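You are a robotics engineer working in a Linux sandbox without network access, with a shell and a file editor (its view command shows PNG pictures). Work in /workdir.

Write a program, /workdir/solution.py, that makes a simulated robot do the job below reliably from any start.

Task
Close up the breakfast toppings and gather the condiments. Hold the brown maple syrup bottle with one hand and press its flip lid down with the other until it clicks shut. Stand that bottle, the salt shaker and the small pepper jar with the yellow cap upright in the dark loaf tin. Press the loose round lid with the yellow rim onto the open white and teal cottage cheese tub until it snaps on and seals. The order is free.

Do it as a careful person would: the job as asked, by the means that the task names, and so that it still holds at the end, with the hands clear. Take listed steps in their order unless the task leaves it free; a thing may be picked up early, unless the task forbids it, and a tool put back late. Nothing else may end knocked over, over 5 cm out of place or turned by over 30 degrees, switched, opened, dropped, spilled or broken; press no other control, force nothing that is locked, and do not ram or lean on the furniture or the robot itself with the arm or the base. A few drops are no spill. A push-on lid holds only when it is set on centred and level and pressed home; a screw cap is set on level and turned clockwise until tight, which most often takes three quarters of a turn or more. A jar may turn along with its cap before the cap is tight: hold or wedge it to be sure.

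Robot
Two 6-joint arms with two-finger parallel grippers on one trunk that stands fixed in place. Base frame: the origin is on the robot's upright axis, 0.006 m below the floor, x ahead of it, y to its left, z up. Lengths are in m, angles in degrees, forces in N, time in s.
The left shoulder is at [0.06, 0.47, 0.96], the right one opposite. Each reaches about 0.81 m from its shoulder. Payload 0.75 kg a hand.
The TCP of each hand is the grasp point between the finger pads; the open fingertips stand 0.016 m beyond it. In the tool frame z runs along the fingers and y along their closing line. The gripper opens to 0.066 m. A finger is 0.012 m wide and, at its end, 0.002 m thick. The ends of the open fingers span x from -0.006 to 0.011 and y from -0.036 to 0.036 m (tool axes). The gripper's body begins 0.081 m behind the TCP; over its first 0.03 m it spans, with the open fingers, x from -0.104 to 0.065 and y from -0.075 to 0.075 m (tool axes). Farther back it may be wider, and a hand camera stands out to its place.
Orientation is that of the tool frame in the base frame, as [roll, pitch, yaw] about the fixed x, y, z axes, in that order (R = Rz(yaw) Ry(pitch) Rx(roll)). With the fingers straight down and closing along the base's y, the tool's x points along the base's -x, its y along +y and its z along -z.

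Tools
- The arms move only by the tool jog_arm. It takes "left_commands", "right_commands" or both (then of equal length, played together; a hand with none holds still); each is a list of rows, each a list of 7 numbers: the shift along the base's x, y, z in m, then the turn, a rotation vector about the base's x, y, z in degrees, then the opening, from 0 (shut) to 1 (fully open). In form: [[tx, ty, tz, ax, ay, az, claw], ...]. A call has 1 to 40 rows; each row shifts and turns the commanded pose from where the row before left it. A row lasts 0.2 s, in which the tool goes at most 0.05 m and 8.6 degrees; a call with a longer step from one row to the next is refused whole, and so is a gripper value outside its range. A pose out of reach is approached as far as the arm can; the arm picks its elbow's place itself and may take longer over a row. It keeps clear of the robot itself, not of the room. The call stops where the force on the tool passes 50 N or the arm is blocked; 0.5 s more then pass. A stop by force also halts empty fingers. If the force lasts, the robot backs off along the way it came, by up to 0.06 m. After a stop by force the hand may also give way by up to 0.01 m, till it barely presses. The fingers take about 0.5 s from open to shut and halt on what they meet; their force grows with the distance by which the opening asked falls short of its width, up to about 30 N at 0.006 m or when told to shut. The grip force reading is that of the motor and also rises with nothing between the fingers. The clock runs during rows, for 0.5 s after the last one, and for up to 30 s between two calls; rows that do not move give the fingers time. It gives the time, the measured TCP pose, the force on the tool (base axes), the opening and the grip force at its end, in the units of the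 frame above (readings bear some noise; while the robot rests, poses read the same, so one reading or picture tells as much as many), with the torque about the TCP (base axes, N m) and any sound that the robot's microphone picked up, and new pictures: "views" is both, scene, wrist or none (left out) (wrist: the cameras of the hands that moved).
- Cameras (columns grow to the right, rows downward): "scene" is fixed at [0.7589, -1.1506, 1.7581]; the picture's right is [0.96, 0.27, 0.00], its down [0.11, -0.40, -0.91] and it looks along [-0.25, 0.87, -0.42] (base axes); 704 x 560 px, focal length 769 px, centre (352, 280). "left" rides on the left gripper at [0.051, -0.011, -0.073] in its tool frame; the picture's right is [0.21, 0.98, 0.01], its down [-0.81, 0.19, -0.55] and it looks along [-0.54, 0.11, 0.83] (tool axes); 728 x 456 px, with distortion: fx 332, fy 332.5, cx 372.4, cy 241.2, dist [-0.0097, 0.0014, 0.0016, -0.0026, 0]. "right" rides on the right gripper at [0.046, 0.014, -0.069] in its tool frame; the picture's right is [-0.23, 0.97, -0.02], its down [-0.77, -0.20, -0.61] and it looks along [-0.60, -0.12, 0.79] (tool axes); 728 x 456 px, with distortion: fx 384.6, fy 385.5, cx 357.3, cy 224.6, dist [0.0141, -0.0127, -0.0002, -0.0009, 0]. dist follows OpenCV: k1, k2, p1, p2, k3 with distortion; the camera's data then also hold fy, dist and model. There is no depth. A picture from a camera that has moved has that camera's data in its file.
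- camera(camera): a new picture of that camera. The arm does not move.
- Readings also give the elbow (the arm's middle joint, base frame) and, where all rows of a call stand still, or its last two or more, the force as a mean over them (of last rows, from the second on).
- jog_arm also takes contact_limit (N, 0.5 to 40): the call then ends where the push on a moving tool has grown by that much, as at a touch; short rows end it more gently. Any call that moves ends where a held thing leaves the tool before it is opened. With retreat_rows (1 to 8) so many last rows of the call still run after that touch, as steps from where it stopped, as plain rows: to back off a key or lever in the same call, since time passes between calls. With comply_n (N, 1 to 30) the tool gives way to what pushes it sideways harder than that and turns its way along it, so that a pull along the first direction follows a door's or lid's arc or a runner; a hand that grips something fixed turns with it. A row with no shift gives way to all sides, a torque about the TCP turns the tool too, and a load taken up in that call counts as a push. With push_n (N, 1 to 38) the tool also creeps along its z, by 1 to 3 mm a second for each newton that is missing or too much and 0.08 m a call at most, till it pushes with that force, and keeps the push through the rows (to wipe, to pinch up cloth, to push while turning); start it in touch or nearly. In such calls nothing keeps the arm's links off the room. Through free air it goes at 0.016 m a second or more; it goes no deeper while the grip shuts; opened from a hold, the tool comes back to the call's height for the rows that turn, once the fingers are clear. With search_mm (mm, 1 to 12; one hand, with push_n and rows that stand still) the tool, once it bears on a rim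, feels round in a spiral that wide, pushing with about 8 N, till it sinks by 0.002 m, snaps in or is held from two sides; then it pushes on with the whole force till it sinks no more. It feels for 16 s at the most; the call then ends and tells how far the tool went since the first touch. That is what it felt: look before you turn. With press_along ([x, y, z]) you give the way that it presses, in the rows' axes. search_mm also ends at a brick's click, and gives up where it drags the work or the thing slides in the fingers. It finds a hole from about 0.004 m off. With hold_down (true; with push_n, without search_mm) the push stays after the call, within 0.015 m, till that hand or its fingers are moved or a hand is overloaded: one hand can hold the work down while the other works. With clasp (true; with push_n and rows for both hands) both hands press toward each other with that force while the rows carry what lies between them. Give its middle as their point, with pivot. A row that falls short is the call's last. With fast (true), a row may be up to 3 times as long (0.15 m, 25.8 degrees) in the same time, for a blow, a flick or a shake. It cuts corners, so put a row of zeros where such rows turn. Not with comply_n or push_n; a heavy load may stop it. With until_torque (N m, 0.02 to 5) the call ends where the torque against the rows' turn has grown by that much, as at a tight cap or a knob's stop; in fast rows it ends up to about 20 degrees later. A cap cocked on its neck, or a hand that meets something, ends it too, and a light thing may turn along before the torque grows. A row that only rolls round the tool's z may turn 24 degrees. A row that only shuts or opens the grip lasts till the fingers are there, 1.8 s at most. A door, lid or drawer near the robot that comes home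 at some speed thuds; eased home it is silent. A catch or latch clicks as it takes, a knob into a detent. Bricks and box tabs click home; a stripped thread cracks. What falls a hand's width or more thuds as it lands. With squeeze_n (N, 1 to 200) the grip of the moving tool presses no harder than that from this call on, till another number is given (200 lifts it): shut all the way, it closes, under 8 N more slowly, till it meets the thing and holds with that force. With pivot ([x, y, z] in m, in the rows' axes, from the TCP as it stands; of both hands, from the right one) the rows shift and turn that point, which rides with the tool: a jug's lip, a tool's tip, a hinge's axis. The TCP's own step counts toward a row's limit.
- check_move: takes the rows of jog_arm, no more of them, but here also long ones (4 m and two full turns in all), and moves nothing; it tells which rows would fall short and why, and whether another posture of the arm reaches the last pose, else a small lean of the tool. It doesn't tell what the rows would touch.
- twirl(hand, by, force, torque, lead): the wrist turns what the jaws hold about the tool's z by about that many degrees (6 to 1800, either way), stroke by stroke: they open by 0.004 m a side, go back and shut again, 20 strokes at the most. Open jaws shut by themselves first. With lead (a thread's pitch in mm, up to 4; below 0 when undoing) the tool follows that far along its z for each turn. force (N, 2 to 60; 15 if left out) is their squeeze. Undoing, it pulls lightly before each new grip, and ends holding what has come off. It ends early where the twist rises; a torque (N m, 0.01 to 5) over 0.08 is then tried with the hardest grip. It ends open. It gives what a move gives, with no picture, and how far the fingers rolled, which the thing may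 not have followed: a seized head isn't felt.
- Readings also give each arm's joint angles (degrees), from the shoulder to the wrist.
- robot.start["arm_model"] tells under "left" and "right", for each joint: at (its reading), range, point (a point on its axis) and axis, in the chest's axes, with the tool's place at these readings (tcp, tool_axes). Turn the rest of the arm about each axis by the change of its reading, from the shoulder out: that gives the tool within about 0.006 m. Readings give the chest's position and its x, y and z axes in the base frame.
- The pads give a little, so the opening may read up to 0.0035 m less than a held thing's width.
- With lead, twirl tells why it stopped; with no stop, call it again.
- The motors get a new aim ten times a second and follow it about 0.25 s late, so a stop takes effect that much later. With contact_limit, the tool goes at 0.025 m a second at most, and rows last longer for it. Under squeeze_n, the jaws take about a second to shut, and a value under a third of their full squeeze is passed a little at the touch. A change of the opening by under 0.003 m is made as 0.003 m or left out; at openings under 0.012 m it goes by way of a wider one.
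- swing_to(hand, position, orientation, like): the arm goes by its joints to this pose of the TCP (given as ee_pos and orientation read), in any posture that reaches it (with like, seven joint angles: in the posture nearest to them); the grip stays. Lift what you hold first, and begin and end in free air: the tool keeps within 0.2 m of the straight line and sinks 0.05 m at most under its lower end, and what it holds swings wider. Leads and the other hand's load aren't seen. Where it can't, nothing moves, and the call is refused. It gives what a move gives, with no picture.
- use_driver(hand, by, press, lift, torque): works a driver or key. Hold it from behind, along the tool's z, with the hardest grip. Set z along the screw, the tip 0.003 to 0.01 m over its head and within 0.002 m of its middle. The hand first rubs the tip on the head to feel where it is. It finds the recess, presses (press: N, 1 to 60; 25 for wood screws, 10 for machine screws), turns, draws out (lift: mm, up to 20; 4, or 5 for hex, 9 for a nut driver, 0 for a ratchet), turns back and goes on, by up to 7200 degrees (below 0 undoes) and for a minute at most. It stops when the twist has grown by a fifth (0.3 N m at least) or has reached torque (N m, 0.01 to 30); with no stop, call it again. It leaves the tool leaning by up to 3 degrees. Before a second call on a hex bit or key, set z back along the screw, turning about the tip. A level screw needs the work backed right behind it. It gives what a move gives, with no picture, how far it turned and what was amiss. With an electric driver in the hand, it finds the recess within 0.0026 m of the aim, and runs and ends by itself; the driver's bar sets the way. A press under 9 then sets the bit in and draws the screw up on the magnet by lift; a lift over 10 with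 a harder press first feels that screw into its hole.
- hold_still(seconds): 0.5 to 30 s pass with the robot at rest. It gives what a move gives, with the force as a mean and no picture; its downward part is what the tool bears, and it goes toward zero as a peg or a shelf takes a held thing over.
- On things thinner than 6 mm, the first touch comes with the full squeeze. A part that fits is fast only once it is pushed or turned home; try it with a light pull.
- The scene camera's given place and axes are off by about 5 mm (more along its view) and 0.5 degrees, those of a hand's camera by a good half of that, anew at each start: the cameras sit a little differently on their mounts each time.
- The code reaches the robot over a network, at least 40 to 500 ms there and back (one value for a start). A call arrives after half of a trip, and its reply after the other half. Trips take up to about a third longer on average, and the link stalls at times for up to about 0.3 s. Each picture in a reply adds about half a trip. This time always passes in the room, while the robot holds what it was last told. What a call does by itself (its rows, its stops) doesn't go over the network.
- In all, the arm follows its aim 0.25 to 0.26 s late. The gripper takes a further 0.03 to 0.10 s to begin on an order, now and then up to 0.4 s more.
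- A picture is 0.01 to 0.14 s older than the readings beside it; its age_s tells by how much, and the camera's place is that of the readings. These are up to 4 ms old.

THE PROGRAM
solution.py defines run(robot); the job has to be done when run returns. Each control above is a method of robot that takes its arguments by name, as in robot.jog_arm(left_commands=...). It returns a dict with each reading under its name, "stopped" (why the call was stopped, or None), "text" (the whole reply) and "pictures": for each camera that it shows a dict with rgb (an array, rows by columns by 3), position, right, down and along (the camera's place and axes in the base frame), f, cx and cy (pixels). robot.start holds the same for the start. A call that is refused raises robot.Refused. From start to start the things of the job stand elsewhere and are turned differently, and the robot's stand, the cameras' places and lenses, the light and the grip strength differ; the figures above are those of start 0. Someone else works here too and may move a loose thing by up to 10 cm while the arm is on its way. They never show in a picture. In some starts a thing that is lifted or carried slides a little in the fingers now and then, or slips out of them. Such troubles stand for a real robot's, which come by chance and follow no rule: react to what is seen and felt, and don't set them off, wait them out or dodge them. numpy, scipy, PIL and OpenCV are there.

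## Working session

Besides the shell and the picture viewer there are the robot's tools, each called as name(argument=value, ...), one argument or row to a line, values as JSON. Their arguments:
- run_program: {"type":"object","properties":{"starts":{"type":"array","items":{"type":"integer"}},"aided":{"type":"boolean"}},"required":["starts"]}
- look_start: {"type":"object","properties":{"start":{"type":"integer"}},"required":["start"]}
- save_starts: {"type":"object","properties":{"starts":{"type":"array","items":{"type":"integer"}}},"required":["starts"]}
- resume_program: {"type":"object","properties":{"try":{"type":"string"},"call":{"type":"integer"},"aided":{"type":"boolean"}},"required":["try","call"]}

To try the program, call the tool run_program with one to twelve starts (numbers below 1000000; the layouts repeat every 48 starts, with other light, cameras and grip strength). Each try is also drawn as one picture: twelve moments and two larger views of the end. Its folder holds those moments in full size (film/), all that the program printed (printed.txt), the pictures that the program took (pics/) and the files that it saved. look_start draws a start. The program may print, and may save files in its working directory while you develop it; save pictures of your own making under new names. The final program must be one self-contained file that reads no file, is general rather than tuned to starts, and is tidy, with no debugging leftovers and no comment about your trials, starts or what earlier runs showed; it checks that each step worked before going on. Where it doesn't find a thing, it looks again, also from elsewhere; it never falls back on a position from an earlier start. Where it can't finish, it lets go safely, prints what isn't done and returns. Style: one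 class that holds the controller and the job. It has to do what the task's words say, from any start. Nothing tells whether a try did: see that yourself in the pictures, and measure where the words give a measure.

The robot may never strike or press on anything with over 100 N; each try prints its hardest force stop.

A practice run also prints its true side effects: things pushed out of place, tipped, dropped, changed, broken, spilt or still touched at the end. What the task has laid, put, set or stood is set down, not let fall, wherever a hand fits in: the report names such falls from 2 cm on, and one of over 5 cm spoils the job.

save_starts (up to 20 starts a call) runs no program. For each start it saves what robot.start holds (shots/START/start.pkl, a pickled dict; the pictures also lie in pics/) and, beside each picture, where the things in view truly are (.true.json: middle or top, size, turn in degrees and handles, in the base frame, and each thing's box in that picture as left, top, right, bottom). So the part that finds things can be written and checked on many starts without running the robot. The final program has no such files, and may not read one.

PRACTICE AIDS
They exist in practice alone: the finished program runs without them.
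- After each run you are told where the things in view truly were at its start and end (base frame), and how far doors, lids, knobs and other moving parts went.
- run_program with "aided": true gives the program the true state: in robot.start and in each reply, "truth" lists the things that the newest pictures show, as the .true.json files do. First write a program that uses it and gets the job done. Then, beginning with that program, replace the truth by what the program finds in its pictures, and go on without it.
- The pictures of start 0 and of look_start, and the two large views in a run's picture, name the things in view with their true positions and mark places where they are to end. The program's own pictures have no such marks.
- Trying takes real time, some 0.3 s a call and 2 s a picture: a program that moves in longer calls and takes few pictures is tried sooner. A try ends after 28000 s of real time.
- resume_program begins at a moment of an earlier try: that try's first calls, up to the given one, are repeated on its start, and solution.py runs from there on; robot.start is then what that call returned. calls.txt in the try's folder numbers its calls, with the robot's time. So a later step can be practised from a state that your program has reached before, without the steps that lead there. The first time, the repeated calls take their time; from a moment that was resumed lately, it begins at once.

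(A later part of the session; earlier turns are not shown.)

```bash
cd /workdir/dev && cat parts/80_lid.py
```

```text
#CONSTANTS

# The lid is too wide for the fingers. It is brought to stand out over an edge, and is pinched there with
# the lower finger BITE deep under it.
OVERHANG, BITE = {"counter": 0.024, "platform": 0.027}, 0.018

# The fingers' opening for shoving the lid, in lid radii: narrow enough for it not to wedge between them.
FORK = 1.12

# The opening towards which a finger presses against the clasped lid.
CLASP = 0.016
#FUNCTIONS

def lid_radius(lid):
    return lid.size[0] * SIZES["lid"][0]


def fork_reach(lid, roll):
    """How far behind the lid's middle the spread fingertips are when they touch its rim."""
    return lid_radius(lid) * np.sqrt(1 - FORK**2 / 4) + 0.0048 + 0.0025 * np.cos(roll)


def shifted(steps, shift):
    return [(position + shift, axes, opening) for position, axes, opening in steps]


def shoving_steps(contact, back, way, axes, opening):
    """Steps that set the fingertips down on the side `back` of a point and lead them some way beyond it."""
    start, end = contact + 0.012 * back, contact - way * back
    return [(tip - FINGERTIP * axes[:, 2], axes, opening)
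            for tip in (start + 0.07 * UP, start + 0.02 * UP, *np.linspace(start, end, 4) + 0.002 * UP)]


def sliding_steps(lid, back, way, lean, roll):
    contact = lid.position + fork_reach(lid, roll) * back
    return shoving_steps(contact, back, way, tool_axes(bearing(back), lean, roll), FORK * lid_radius(lid))


def clasping_steps(lid, fork, yaw):
    """Steps for both hands: the `fork` spreads its fingers behind the lid, on the side `yaw`, and the
    other hand brings its lower fingertip up against it."""
    back, axes = heading(yaw), tool_axes(yaw, 40 * DEG, 90 * DEG * SIDE[fork])
    contact = lid.position - lid_radius(lid) * back + OPENING / 2 * np.sign(axes[2, 1]) * axes[:, 1]
    return {fork: sliding_steps(lid, back, 0.002, -18 * DEG, 0.0),
            OTHER[fork]: shoving_steps(contact, -back, 0.001, axes, OPENING)}


def lower_tip_step(tip, axes, opening):
    """The tool's position, axes and opening that put the lower fingertip at a point."""
    return tip - FINGERTIP * axes[:, 2] + opening / 2 * np.sign(axes[2, 1]) * axes[:, 1], axes, opening


def tilt_step(lid, far_edge, yaw, lean, roll, tilt, slack):
    """The step that has the lid's near edge between the fingers while it is tilted about its far edge."""
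    radius, _, height = lid.size[0] * np.array(SIZES["lid"])
    axes, slant = tool_axes(yaw, lean * DEG, roll), (90 - lean - tilt) * DEG
    edge = far_edge + 2 * radius * (np.sin(tilt * DEG) * UP - np.cos(tilt * DEG) * heading(yaw))
    return lower_tip_step(edge + BITE * axes[:, 2], axes, min((height + BITE * np.sin(slant)) / np.cos(slant) + slack, OPENING))


def pinch_steps(lid, yaw, lean, roll):
    """Steps that reach under the lid's overhanging edge, tilt it up and pinch it."""
    far_edge = lid.position + lid_radius(lid) * heading(yaw)
    position, axes, opening = tilt_step(lid, far_edge - 0.005 * heading(yaw), yaw, lean, roll, 0, 0.012)
    steps = [(position - back * axes[:, 2], axes, opening) for back in (0.06, 0.03, 0)]
    last, slack = max(lean, 45), 0.005 if lid.upturned else -0.002
    return steps + [tilt_step(lid, far_edge, yaw, min(lean + tilt / 2, last), roll, tilt, slack)
                    for tilt in (*range(0, 90 - last, 10), 90 - last)]


def laying_steps(lid, tub, yaw, roll, width):
    """Steps that hook the lid over the tub's far rim, lower it and draw the finger out from under it.

    A great `width` of the fingers tells that they hold its thick rim alone, so it stands out farther and flatter.
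    """
    radius, ahead, top = lid_radius(lid), heading(yaw), tub_top(tub)
    shallow = np.clip((width / lid.size[2] - 0.0069) / 0.0015, 0, 1.2)
    far_edge = top + (radius + 0.004 - 0.007 * shallow) * ahead + (0.002 * shallow - 0.005) * UP
    steps = [tilt_step(lid, far_edge + shift, yaw, min(70, 100 - tilt - 9 * shallow), roll, tilt, slack)
             for shift, tilt, slack in ((0.04 * UP, 30, 0), (0, 30, 0), (-0.003 * ahead, 24, 0.002),
                                        (-0.003 * ahead, 16, 0.004), (-0.002 * ahead, 10, 0.008))]
    for lean, inset, rise in ((64, 0.012, 0.005), (60, 0.003, 0.004), (52, -0.002, 0.003), (42, -0.006, 0.002),
                              (38, -0.02, 0.002)):
        tip = top + (inset - radius) * ahead + rise * UP
        steps.append(lower_tip_step(tip, tool_axes(yaw, lean * DEG, roll), 0.09 - lean / 1000))
    return steps

#BODY

    # ---------------------------------------------------------------- the tub's lid

    def on_tub(self, lid):
        return lid.position[2] > self.counter + 0.07

    def steps_cost(self, hand, steps, touch, scale=0.008):
        path = self.trace(hand, (step[:2] for step in steps))
        if path is None:
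            return np.inf
        return strain(path).max() + self.crowding(hand, path, [step[2] for step in steps], touch=touch, scale=scale).max()

    def take_steps(self, hand, steps, tolerance=None):
        for position, axes, self.opening[hand] in steps:
            self.line(hand, position, axes, 0.008, tolerance)

    def cheapest(self, options, touch):
        """The best of some options, each made of a cost of its own, a hand and its steps."""
        best = (np.inf, None, None)
        for cost, hand, steps in sorted(options, key=first):
            if cost < best[0]:
                best = min(best, (cost + self.steps_cost(hand, steps, touch), hand, steps), key=first)
        return best

    def touch_lid(self, spots, way):
        """Lead the shut fingertips to the lid and on by some way. A spot is a cost, a point and a side."""
        lid, options = self.things["lid"], []
        for (cost, point, side), hand, lean, turn, roll in product(spots, HANDS, range(0, 61, 10), (-30, 0, 30), (-90, 0, 90)):
            axes = tool_axes(bearing(point - SHOULDER[hand][0]) + turn * DEG, lean * DEG, roll * DEG)
            contact, balls = point + 0.04 * side - FINGERTIP * axes[:, 2], self.hand_balls(hand, 0)
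            for _ in range(4):
                contact = contact - (distance_to(lid, contact + balls[:, :3] @ axes.T) - balls[:, 3]).min() * side
            above = (0.05 + OPENING / 2 * abs(axes[2, 1])) * UP
            stops = contact + np.array([0.012 * side + above, 0.012 * side, -way * side])
            cost += (lean / 35)**2 + abs(turn) / 200 + abs(roll) / 600 + (axes[:2, 2] @ side[:2] / 0.35)**4
            options.append((cost, hand, [(stop, axes, 0.0) for stop in stops]))
        _, hand, steps = self.cheapest(options, ["lid", "tub"])
        steps = self.hover("lid", hand, steps)
        self.set_fingers(hand, 0)
        self.take_steps(hand, steps[:1], 0.002)
        self.take_steps(hand, steps[1:], None if side[2] else 0.003)
        return hand

    def hover(self, name, hand, steps):
        """Go to the first of some steps on a thing, and give the others as they fit it from there."""
        require(hand, f"the {name} is out of reach")
        thing = self.things[name]
        self.park(OTHER[hand])
        self.opening[hand] = 0 if self.load[hand] else OPENING
        self.go(hand, self.trace(hand, [steps[0][:2]])[0])
        return shifted(steps[1:], self.confirm(name, hand).position - thing.position)

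    def plan_slide(self, lid, shift):
        back, way = -unit(shift), np.linalg.norm(shift)
        options = [((lean / 45)**2, hand, sliding_steps(lid, back, way, lean * DEG, roll))
                   for hand, lean, roll in product(HANDS, range(-30, 41, 10), (0, np.pi))]
        return self.cheapest(options, ["counter", "platform", "lid"])

    def sliding_cost(self, lid, shift):
        points = skin(lid) + np.linspace(0.15, 1, 8)[:, None, None] * shift
        gap = min(distance_to(other, points).min() for other in self.things.values() if other.name != "lid")
        cost = squeeze(gap) + 3 * (on_map(self.clutter_gaps[0.04], points) < 0).any()
        return 2 + cost + self.plan_slide(lid, shift)[0] if cost < 6 else np.inf

    def touch_down(self, hand, steps):
        self.take_steps(hand, steps[:1], 0.003)
        self.take_steps(hand, steps[1:2])
        self.push(hand, 1, rest=6)

    def slide_lid(self, goal):
        """Shove the lid with both fingertips, which glide on the counter but keep off the robot's platform."""
        shift = goal.position - self.things["lid"].position
        _, hand, steps = self.plan_slide(self.things["lid"], shift)
        steps = self.hover("lid", hand, steps)
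        if self.over_counter(goal.position):
            self.touch_down(hand, steps)
            for short in (0.004, 0.002):
                self.push(hand, 1, steps[-1][0] - short * unit(shift))
        else:
            self.take_steps(hand, shifted(steps, 0.004 * UP), 0.003)
        self.set_fingers(hand, OPENING)
        self.line(hand, self.pose(hand)[0] + 0.05 * UP - 0.018 * unit(shift))
        self.things["lid"] = goal
        self.locate("lid", hand)
        require((goal.position - self.things["lid"].position) @ shift < 0.8 * shift @ shift, "the lid did not slide")

    def plan_laying(self, lid, hand, roll, width=0.0):
        options = (laying_steps(lid, self.things["tub"], yaw * DEG, roll, width) for yaw in range(-120, 121, 10))
        return min(((self.steps_cost(hand, steps, ["tub"]), steps) for steps in options), key=first)

    def edge_spots(self, lid, top, inward, edge):
        """Where at the edge of a top the lid lies or can be slid to, with the costs of that."""
        excess = edge + lid_radius(lid) - lid.position @ inward - OVERHANG[top]
        ready = BITE + 0.001 - OVERHANG[top] < excess < 0.012
        spots = [(0, lid)] if ready else []
        for aside in 0.03 * np.arange(-7, 8) if top == "counter" else [0]:
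            if aside or not ready:
                shift = excess * inward + aside * np.cross(UP, inward)
                spots.append((6 * abs(aside) + self.sliding_cost(lid, shift), moved(lid, shift)))
        return spots

    def plan_pinch(self, lid):
        """By which hand, where at an edge and how the lid is best pinched."""
        if self.over_counter(lid.position):
            top, inward, edge = "counter", self.inward, self.edge
        else:
            top, inward, edge = "platform", heading(np.pi), -PLATFORM_FRONT
        spots = self.edge_spots(lid, top, inward, edge)
        best = (np.inf, None, None, None)
        with self.supposing("lid", None):
            for hand, roll in product(HANDS, (-90 * DEG, 90 * DEG)):
                laying = self.plan_laying(lid, hand, -roll if lid.upturned else roll)[0]
                for (cost, spot), turn, lean in product(spots, (0, -15, 15), (55, 45, 38, 31, 25)):
                    cost += laying + abs(turn) / 30 + ((55 - lean) / 20)**2.5
                    cost += 2 * max(self.failures.count(("lid", hand, roll)) - 1, 0)
                    if cost < best[0]:
                        stance = (bearing(inward) + turn * DEG, lean, roll)
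                        cost += self.steps_cost(hand, pinch_steps(spot, *stance), [top])
                        best = min(best, (cost, hand, spot, stance), key=first)
        return best

    def leading_cost(self, fork, start, start_yaw, goal, goal_yaw):
        """The arms' strain while they lead the clasped lid from one place to another."""
        stages = [clasping_steps(moved(start, part * (goal.position - start.position)), fork,
                                 start_yaw + part * (goal_yaw - start_yaw)) for part in np.linspace(0, 1, 7)]
        paths = [self.trace(hand, (stage[hand][1][:2] for stage in stages)) for hand in HANDS]
        return max(np.inf if path is None else strain(path[1:-1]).max() for path in paths)

    def clasp_cost(self, lid, origin=None):
        """The cost of both hands clasping the lid at a place, and the best bearing for it.

        `origin` is the place and the bearing from which they bring it there.
        """
        fork, touch = nearer_hand(self.things["tub"].position), ["counter", "platform", "lid"]
        touch += ["tub"] if self.on_tub(lid) else []
        options = []
        for swing in range(30, 101, 10):
            yaw = bearing(SHOULDER[fork][0] - lid.position) - SIDE[fork] * swing * DEG
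            cost = (swing / 60 - 1)**2 + (self.leading_cost(fork, *origin, lid, yaw) / 2 if origin else 0)
            for hand, steps in clasping_steps(lid, fork, yaw).items():
                cost += self.steps_cost(hand, steps[::2], touch)
            options.append((cost, yaw))
        return min(options)

    def plan_clasp(self, lid):
        """Where the lid is to lie for both hands to reach it, and from which bearing they do."""
        best = (*self.clasp_cost(lid), lid)
        for way, angle in product((0.04, 0.08, 0.12, 0.17, 0.23, 0.3), range(0, 360, 15)):
            shift = way * heading(angle * DEG)
            if 10 * way + 2 < best[0] and self.over_counter(lid.position + shift, 0.05):
                cost, yaw = self.clasp_cost(moved(lid, shift))
                if 10 * way + cost < best[0]:
                    cost += 10 * way + self.sliding_cost(lid, shift)
                    best = min(best, (cost, yaw, moved(lid, shift)), key=first)
        return best

    def plan_unclasp(self, lid, lid_yaw):
        """Where the clasped lid is to go: on the tub, or else to the platform's edge to be pinched there."""
        goal = changed(lid, position=tub_top(self.things["tub"]) - 0.004 * UP)
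        best = (np.inf, None, None) if lid.upturned else (*self.clasp_cost(goal, (lid, lid_yaw)), goal)
        for y in np.linspace(-0.12, 0.12, 7):
            x = PLATFORM_FRONT + OVERHANG["platform"] - lid_radius(lid)
            goal = changed(lid, position=np.array([x, y, PLATFORM_TOP]))
            cost, yaw = self.clasp_cost(goal, (lid, lid_yaw))
            best = min(best, (3 + cost + self.plan_pinch(goal)[0], yaw, goal), key=first)
        return best

    def clasped_at(self, fork):
        """Where the lid is against the spread fingertips, and on which side they are."""
        position, axes = self.pose(fork)
        yaw = bearing(np.cross(axes[:, 1], UP))
        return position + FINGERTIP * axes[:, 2] - fork_reach(self.things["lid"], 0.0) * heading(yaw) - 0.001 * UP, yaw

    def step_clasp(self, fork, holds, goal, yaw):
        """Move the clasped lid a little. `holds` are the hands' poses round it.

        Their distance is left as the pushing finger has made it: a harder clasp would buckle the soft arms.
        """
        pusher, (centre, old_yaw) = OTHER[fork], self.clasped_at(fork)
        position, axes = self.pose(pusher)
        give = np.array([(position - centre) @ heading(old_yaw) - holds[pusher][0][0], 0,
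                         (self.reading[pusher + "_width"] - OPENING) / 2 * abs(axes[2, 1])])
        paths = {hand: self.straight_path(hand, self.posture(hand), goal + rot_z(yaw) @ (place + give * (hand == pusher)),
                                          rot_z(yaw) @ stance, step=1) for hand, (place, stance) in holds.items()}
        require(all(paths.values()), "the clasp is out of reach")
        self.follow(paths, rest=1)
        require(not self.reading["stopped"] or self.harmless(fork, self.reading["stopped"]), "the clasp was stopped")
        require(self.reading[pusher + "_width"] > CLASP + 0.001, "the lid slipped out of the clasp")
        self.things["lid"] = changed(self.things["lid"], position=goal)

    def lead_clasp(self, fork, holds, corners):
        """Lead the clasped lid round some corners, each a place, a bearing and the length of the steps to it."""
        for goal, yaw, step in corners:
            here, there = np.r_[self.clasped_at(fork)], np.r_[goal, yaw]
            for stage in np.linspace(here, there, 1 + round(np.linalg.norm((there - here) * [1, 1, 1, 0.15]) / step))[1:]:
                self.step_clasp(fork, holds, stage[:3], stage[3])

    def clasp_lid(self, yaw, goal, goal_yaw):
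        """Clasp the lid lightly between the fingertips of both hands and set it down level at its goal."""
        fork = nearer_hand(self.things["tub"].position)
        for hand, steps in clasping_steps(self.things["lid"], fork, yaw).items():
            self.opening[hand] = OPENING
            self.go(hand, self.trace(hand, [steps[0][:2]])[0])
        for hand, steps in clasping_steps(self.confirm("lid", fork), fork, yaw).items():
            self.touch_down(hand, steps[1:])
            self.push(hand, 1, steps[-1][0])
        start, back = self.clasped_at(fork)[0], rot_z(-yaw)
        holds = {hand: (back @ (self.pose(hand)[0] - start), back @ self.pose(hand)[1]) for hand in HANDS}
        lead, height = partial(self.lead_clasp, fork, holds), goal.position[2] + 0.028
        lifted, near, above = ((np.r_[(start + part * (goal.position - start))[:2], height],
                                yaw + part * (goal_yaw - yaw), 0.009) for part in (0, 0.7, 1))

        def bring():
            lead([(start + 0.01 * UP, yaw, 0.003), lifted])
            for corner in (near, above, (goal.position, goal_yaw, 0.004)):
                lead([corner])
                if self.on_tub(goal):
                    self.confirm("tub", OTHER[fork])

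        self.set_fingers(OTHER[fork], CLASP, rest=12, squeeze_n=2.5)
        arrived = self.attempt(bring)
        if not arrived:
            here, here_yaw = self.clasped_at(fork)
            self.attempt(lead, [(np.r_[here[:2], height], here_yaw, 0.008), lifted, (start, yaw, 0.008)])
        for hand in (OTHER[fork], fork):
            self.attempt(self.ease_off, hand)
        self.set_fingers(OTHER[fork], self.opening[OTHER[fork]], squeeze_n=200)
        require(arrived, "the clasped lid did not get to its goal")
        if not self.on_tub(goal):
            self.locate("lid")

    def ease_off(self, hand):
        """Open the fingers a little and draw them back."""
        self.set_fingers(hand, self.reading[hand + "_width"] + 0.008)
        position, axes = self.pose(hand)
        self.line(hand, position - 0.04 * axes[:, 2], step=0.006)

    def lay_lid(self):
        """Bring the lid a stage nearer to lying on the tub, with one hand where there is room for that."""
        lid = self.things["lid"]
        cost, hand, spot, stance = self.plan_pinch(lid)
        lay = partial(self.pinch_lid, hand, stance)
        if cost > 7 and self.over_counter(lid.position):
            taking, yaw, start = self.plan_clasp(lid)
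            leaving, goal_yaw, goal = self.plan_unclasp(start, yaw)
            if taking + leaving < 2 * cost - 4:
                cost, spot, lay = max(taking, leaving), start, partial(self.clasp_lid, yaw, goal, goal_yaw)
        require(cost < 20, "there is no room to take the lid")
        if spot is lid:
            lay()
        else:
            self.slide_lid(spot)

    def pinch_lid(self, hand, stance):
        """Pinch the lid where it overhangs the edge, and lay it on the tub."""
        steps = self.hover("lid", hand, pinch_steps(self.things["lid"], *stance))
        self.failures.append(("lid", hand, stance[2]))
        self.take_steps(hand, steps[:2], 0.0015)
        self.take_steps(hand, steps[2:])
        require(self.set_fingers(hand, 0) > 0.002, "the fingers missed the lid")
        self.failures.pop()
        lid = self.things.pop("lid")
        radius, upper = lid_radius(lid), np.sign(self.pose(hand)[1][2, 1]) * (-1 if lid.upturned else 1)
        self.load[hand] = changed(lid, axes=rotation([-upper * 80 * DEG, 0, 0]), position=np.array([0, -0.012 * upper, radius - 0.006]))
        self.put_back = partial(self.lower_lid, hand, -stance[2] if lid.upturned else stance[2])
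        self.rise(hand, 0.03)
        self.put_back()

    def lower_lid(self, hand, roll):
        """Carry the pinched lid to the tub and let it down on the rim."""
        lid = self.load[hand]
        steps = self.hover("tub", hand, self.plan_laying(lid, hand, roll, self.reading[hand + "_width"])[1])
        self.take_steps(hand, [(*steps[0][:2], 0.0)], 0.0015)
        self.confirm("tub", hand)
        self.load[hand] = None
        self.things["lid"] = changed(lid, position=tub_top(self.things["tub"]) - 0.004 * UP, axes=np.eye(3), upturned=False)
        self.take_steps(hand, steps[1:], 0.002)

    def inspect_lid(self):
        """Measure how the lid lies on the tub, which may have been dragged a little."""
        lid = self.things["lid"]
        views = self.look_at(lid.position, 0.2, 3)
        lid = self.search_near(lid, views, 0.03)
        lid = self.refine(lid, [view for view in views if view.camera in HANDS], [0.003] * 3, (0.08, 0.08, 0), np.geomspace(0.004, 0.0007, 16))
        require(lid.fit > 0.7 * lid.usual, "the lid is not on the tub")
        self.things["lid"] = lid
        tub = self.fit_resting(self.things["tub"], views)
        if tub.fit > 0.65 * tub.usual:
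            self.things["tub"] = tub
        return lid

    def seal_tub(self):
        """Nudge the lid until it has dropped over the rim, press it home, and see that it is level."""
        lid, tub = self.inspect_lid(), self.things["tub"]
        if tilt(lid) > 2.5 * DEG:
            radius, low_side = lid_radius(lid), bearing(lid.axes[:, 2])
            spots = []
            for swing in np.arange(-75, 76, 25) * DEG:
                side = heading(low_side + swing)
                spots.append((2 * swing**2, lid.position + radius * side - (radius * side @ lid.axes[:, 2] + 0.002) * UP, side))
            hand = self.touch_lid(spots, np.clip((lid.position - tub.position) @ heading(low_side), 0.003, 0.008) + 0.002)
            position = self.pose(hand)[0]
            self.line(hand, position + 0.012 * heading(bearing(position - lid.position)))
            self.rise(hand, 0.04)
        elif "snap" in self.heard:
            self.placed.add("lid")
        else:
            require(self.failures.count("snap") < 3, "the lid does not snap on")
            if not self.press(self.touch_lid([(0, middle(lid), UP)], 0.003), "snap"):
                self.failures.append("snap")
```

```bash
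cd /workdir/dev && cat parts/90_job.py; cat full.py; cat ed.py; cat chk.py
```

```text
#CONSTANTS

TASKS = {"salt": "stand the salt shaker in the tin", "jar": "stand the pepper jar in the tin",
         "bottle": "shut the syrup bottle and stand it in the tin", "lid": "seal the tub with its lid"}
#INIT
        self.placed = set()
#BODY

    # ---------------------------------------------------------------- the job

    def take_stock(self):
        """Calibrate the arms and find the counter and all things, looking again where that is needed."""
        self.views = [self.make_view(*item) for item in self.robot.start["pictures"].items()]
        self.raise_hands()
        self.survey(0)
        if abs(bearing(self.inward)) > 15 * DEG:
            self.survey(bearing(self.inward))
        self.find_things()
        for turn in (20, -20):
            if min(map(fit_of, self.things.values())) < 0.3:
                self.survey(0.5 * bearing(self.inward) + turn * DEG)
                self.find_things()
        for name, thing in self.things.items():
            require(thing.fit > 0.25, f"the {name} is not to be seen")
        self.map_obstacles()
        for hand in HANDS:
            if sum(a.camera == b.camera == hand for a, b, _, _ in self.ties) < 6:
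                foot = np.r_[SHOULDER[hand][0][:2], self.counter]
                self.views += self.look_at(foot + (self.edge + 0.1 - foot @ self.inward) * self.inward, 0.3, 7, hand)
                self.calibrate_anew()
                self.things = {name: self.fit_resting(changed(thing, position=np.r_[thing.position[:2], self.counter]), self.views)
                               for name, thing in self.things.items()}

    def attempt(self, step, *arguments):
        """Take a step, and tell whether it went through."""
        try:
            step(*arguments)
        except (RuntimeError, self.robot.Refused) as trouble:
            print("Trouble:", trouble)
            return False
        return True

    def let_go(self, hand):
        """Get a hand empty and clear after a step has gone wrong."""
        self.relax(hand)
        for _ in range(2):
            if self.load[hand] and self.put_back and self.set_fingers(hand, 0) > 0.002:
                self.attempt(self.put_back)
        if self.load[hand]:
            thing = carried(self.load[hand], self.pose(hand))
            drop = (skin(thing)[:, 2].min() - self.support(thing.name, middle(thing))) * UP
            if self.set_fingers(hand, 0) > 0.002:
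                path = self.straight_path(hand, self.posture(hand), self.pose(hand)[0] - drop, step=0.005)
                self.follow({hand: path or []}, contact_limit=30)
            self.things[thing.name] = changed(thing, axes=rotation(righting(thing.axes[:, 2])) @ thing.axes,
                                              position=np.r_[middle(thing)[:2], self.support(thing.name, middle(thing))])
            self.load[hand] = None
        near = self.crowding(hand, [self.posture(hand)], self.opening[hand])[0] > 1
        if (near or self.opening[hand] == 0) and self.reading[hand + "_width"] > 0.002:
            self.release(hand, 0.05)
        elif near:
            position, axes = self.pose(hand)
            self.line(hand, position - 0.05 * axes[:, 2], step=0.01)

    def next_step(self, name):
        """What brings a thing nearer to where the job wants it; None when it is there."""
        thing = self.things[name]
        if name == "lid":
            return None if name in self.placed else self.seal_tub if self.on_tub(thing) else self.lay_lid
        if tilt(thing) > 0.2:
            return partial(self.stand_up, name)
        if thing.flap:
            return self.shut_bottle
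        return None if name in self.placed and self.in_tin(thing) else partial(self.carry, name, self.slots(name))

    def work_on(self, name):
        troubles = 0
        for _ in range(24):
            step = partial(self.locate, max(self.doubts)) if self.doubts else self.next_step(name)
            if step is None or troubles == 4:
                return
            if not self.attempt(step):
                troubles += 1
                self.doubts.add(name)
                for hand in sorted(HANDS, key=lambda hand: self.reading[hand + "_width"]):
                    self.attempt(self.let_go, hand)

    def review(self):
        """Look into the tin once more, and doubt what does not stand there as it was put."""
        views = self.look_at(middle(self.things["tin"]), 0.28, 3)
        self.notice(views)
        for name in GRIPS:
            if name in self.placed and not self.convincing(self.fit_resting(self.things[name], views)):
                self.doubts.add(name)

    def do(self):
        undone = list(TASKS)
        if self.attempt(self.take_stock):
            for _ in range(3):
                for name in undone:
                    self.work_on(name)
                self.attempt(self.review)
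                undone = [name for name in TASKS if name in self.doubts or self.next_step(name)]
                if not undone:
                    break
            for hand in HANDS:
                self.attempt(self.park, hand)
        print("Not done: " + "; ".join(TASKS[name] for name in undone) if undone else "All done.")
import sys
sys.path.insert(0,'/workdir/dev')
from exp import go_on as run
def sub(f,pairs):
    f='/workdir/dev/parts/'+f.removesuffix('.py')+'.py'
    s=open(f).read()
    for a,b in pairs:
        assert a in s,(f,a); s=s.replace(a,b)
    open(f,'w').write(s)

def between(f,a,b,new):
    p='/workdir/dev/parts/'+f.removesuffix('.py')+'.py'; s=open(p).read(); i=s.index(a); k=s.index(b,i+1) if b else len(s)
    open(p,'w').write(s[:i]+new+s[k:])
"summary of runs: snap, last true lid vs tub, steps"
import sys,glob,re
for d in sorted(glob.glob('/workdir/runs/'+sys.argv[1]),key=lambda p:int(p.split('start')[-1])):
    T=open(d+'/dev.txt').read(); lid=re.findall(r'TRUE tublid (\[.*?\]).*tilt (\S+)',T)
    steps=re.findall(r'^STEP (\w+)',T,re.M)
    ab={'carry':'c','shut_bottle':'B','lay_lid':'l','seal_tub':'s','locate':'L','stand_up':'U','review':'r'}
    print(d.split('/')[-1],'snap',T.count('heard: snap'),'thud',T.count('thud'),'slid',T.count('SLID'),lid[-1:] ,''.join(ab.get(s,'') for s in steps),[round(float(x),1) for x in re.findall(r'INSPECT lid.*?tilt(\S+)',T)],[t[:50] for t in re.findall(r'TROUBLE \w+\(.(.*)',T)],re.findall(r'NOTICED (\w+)',T))
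```

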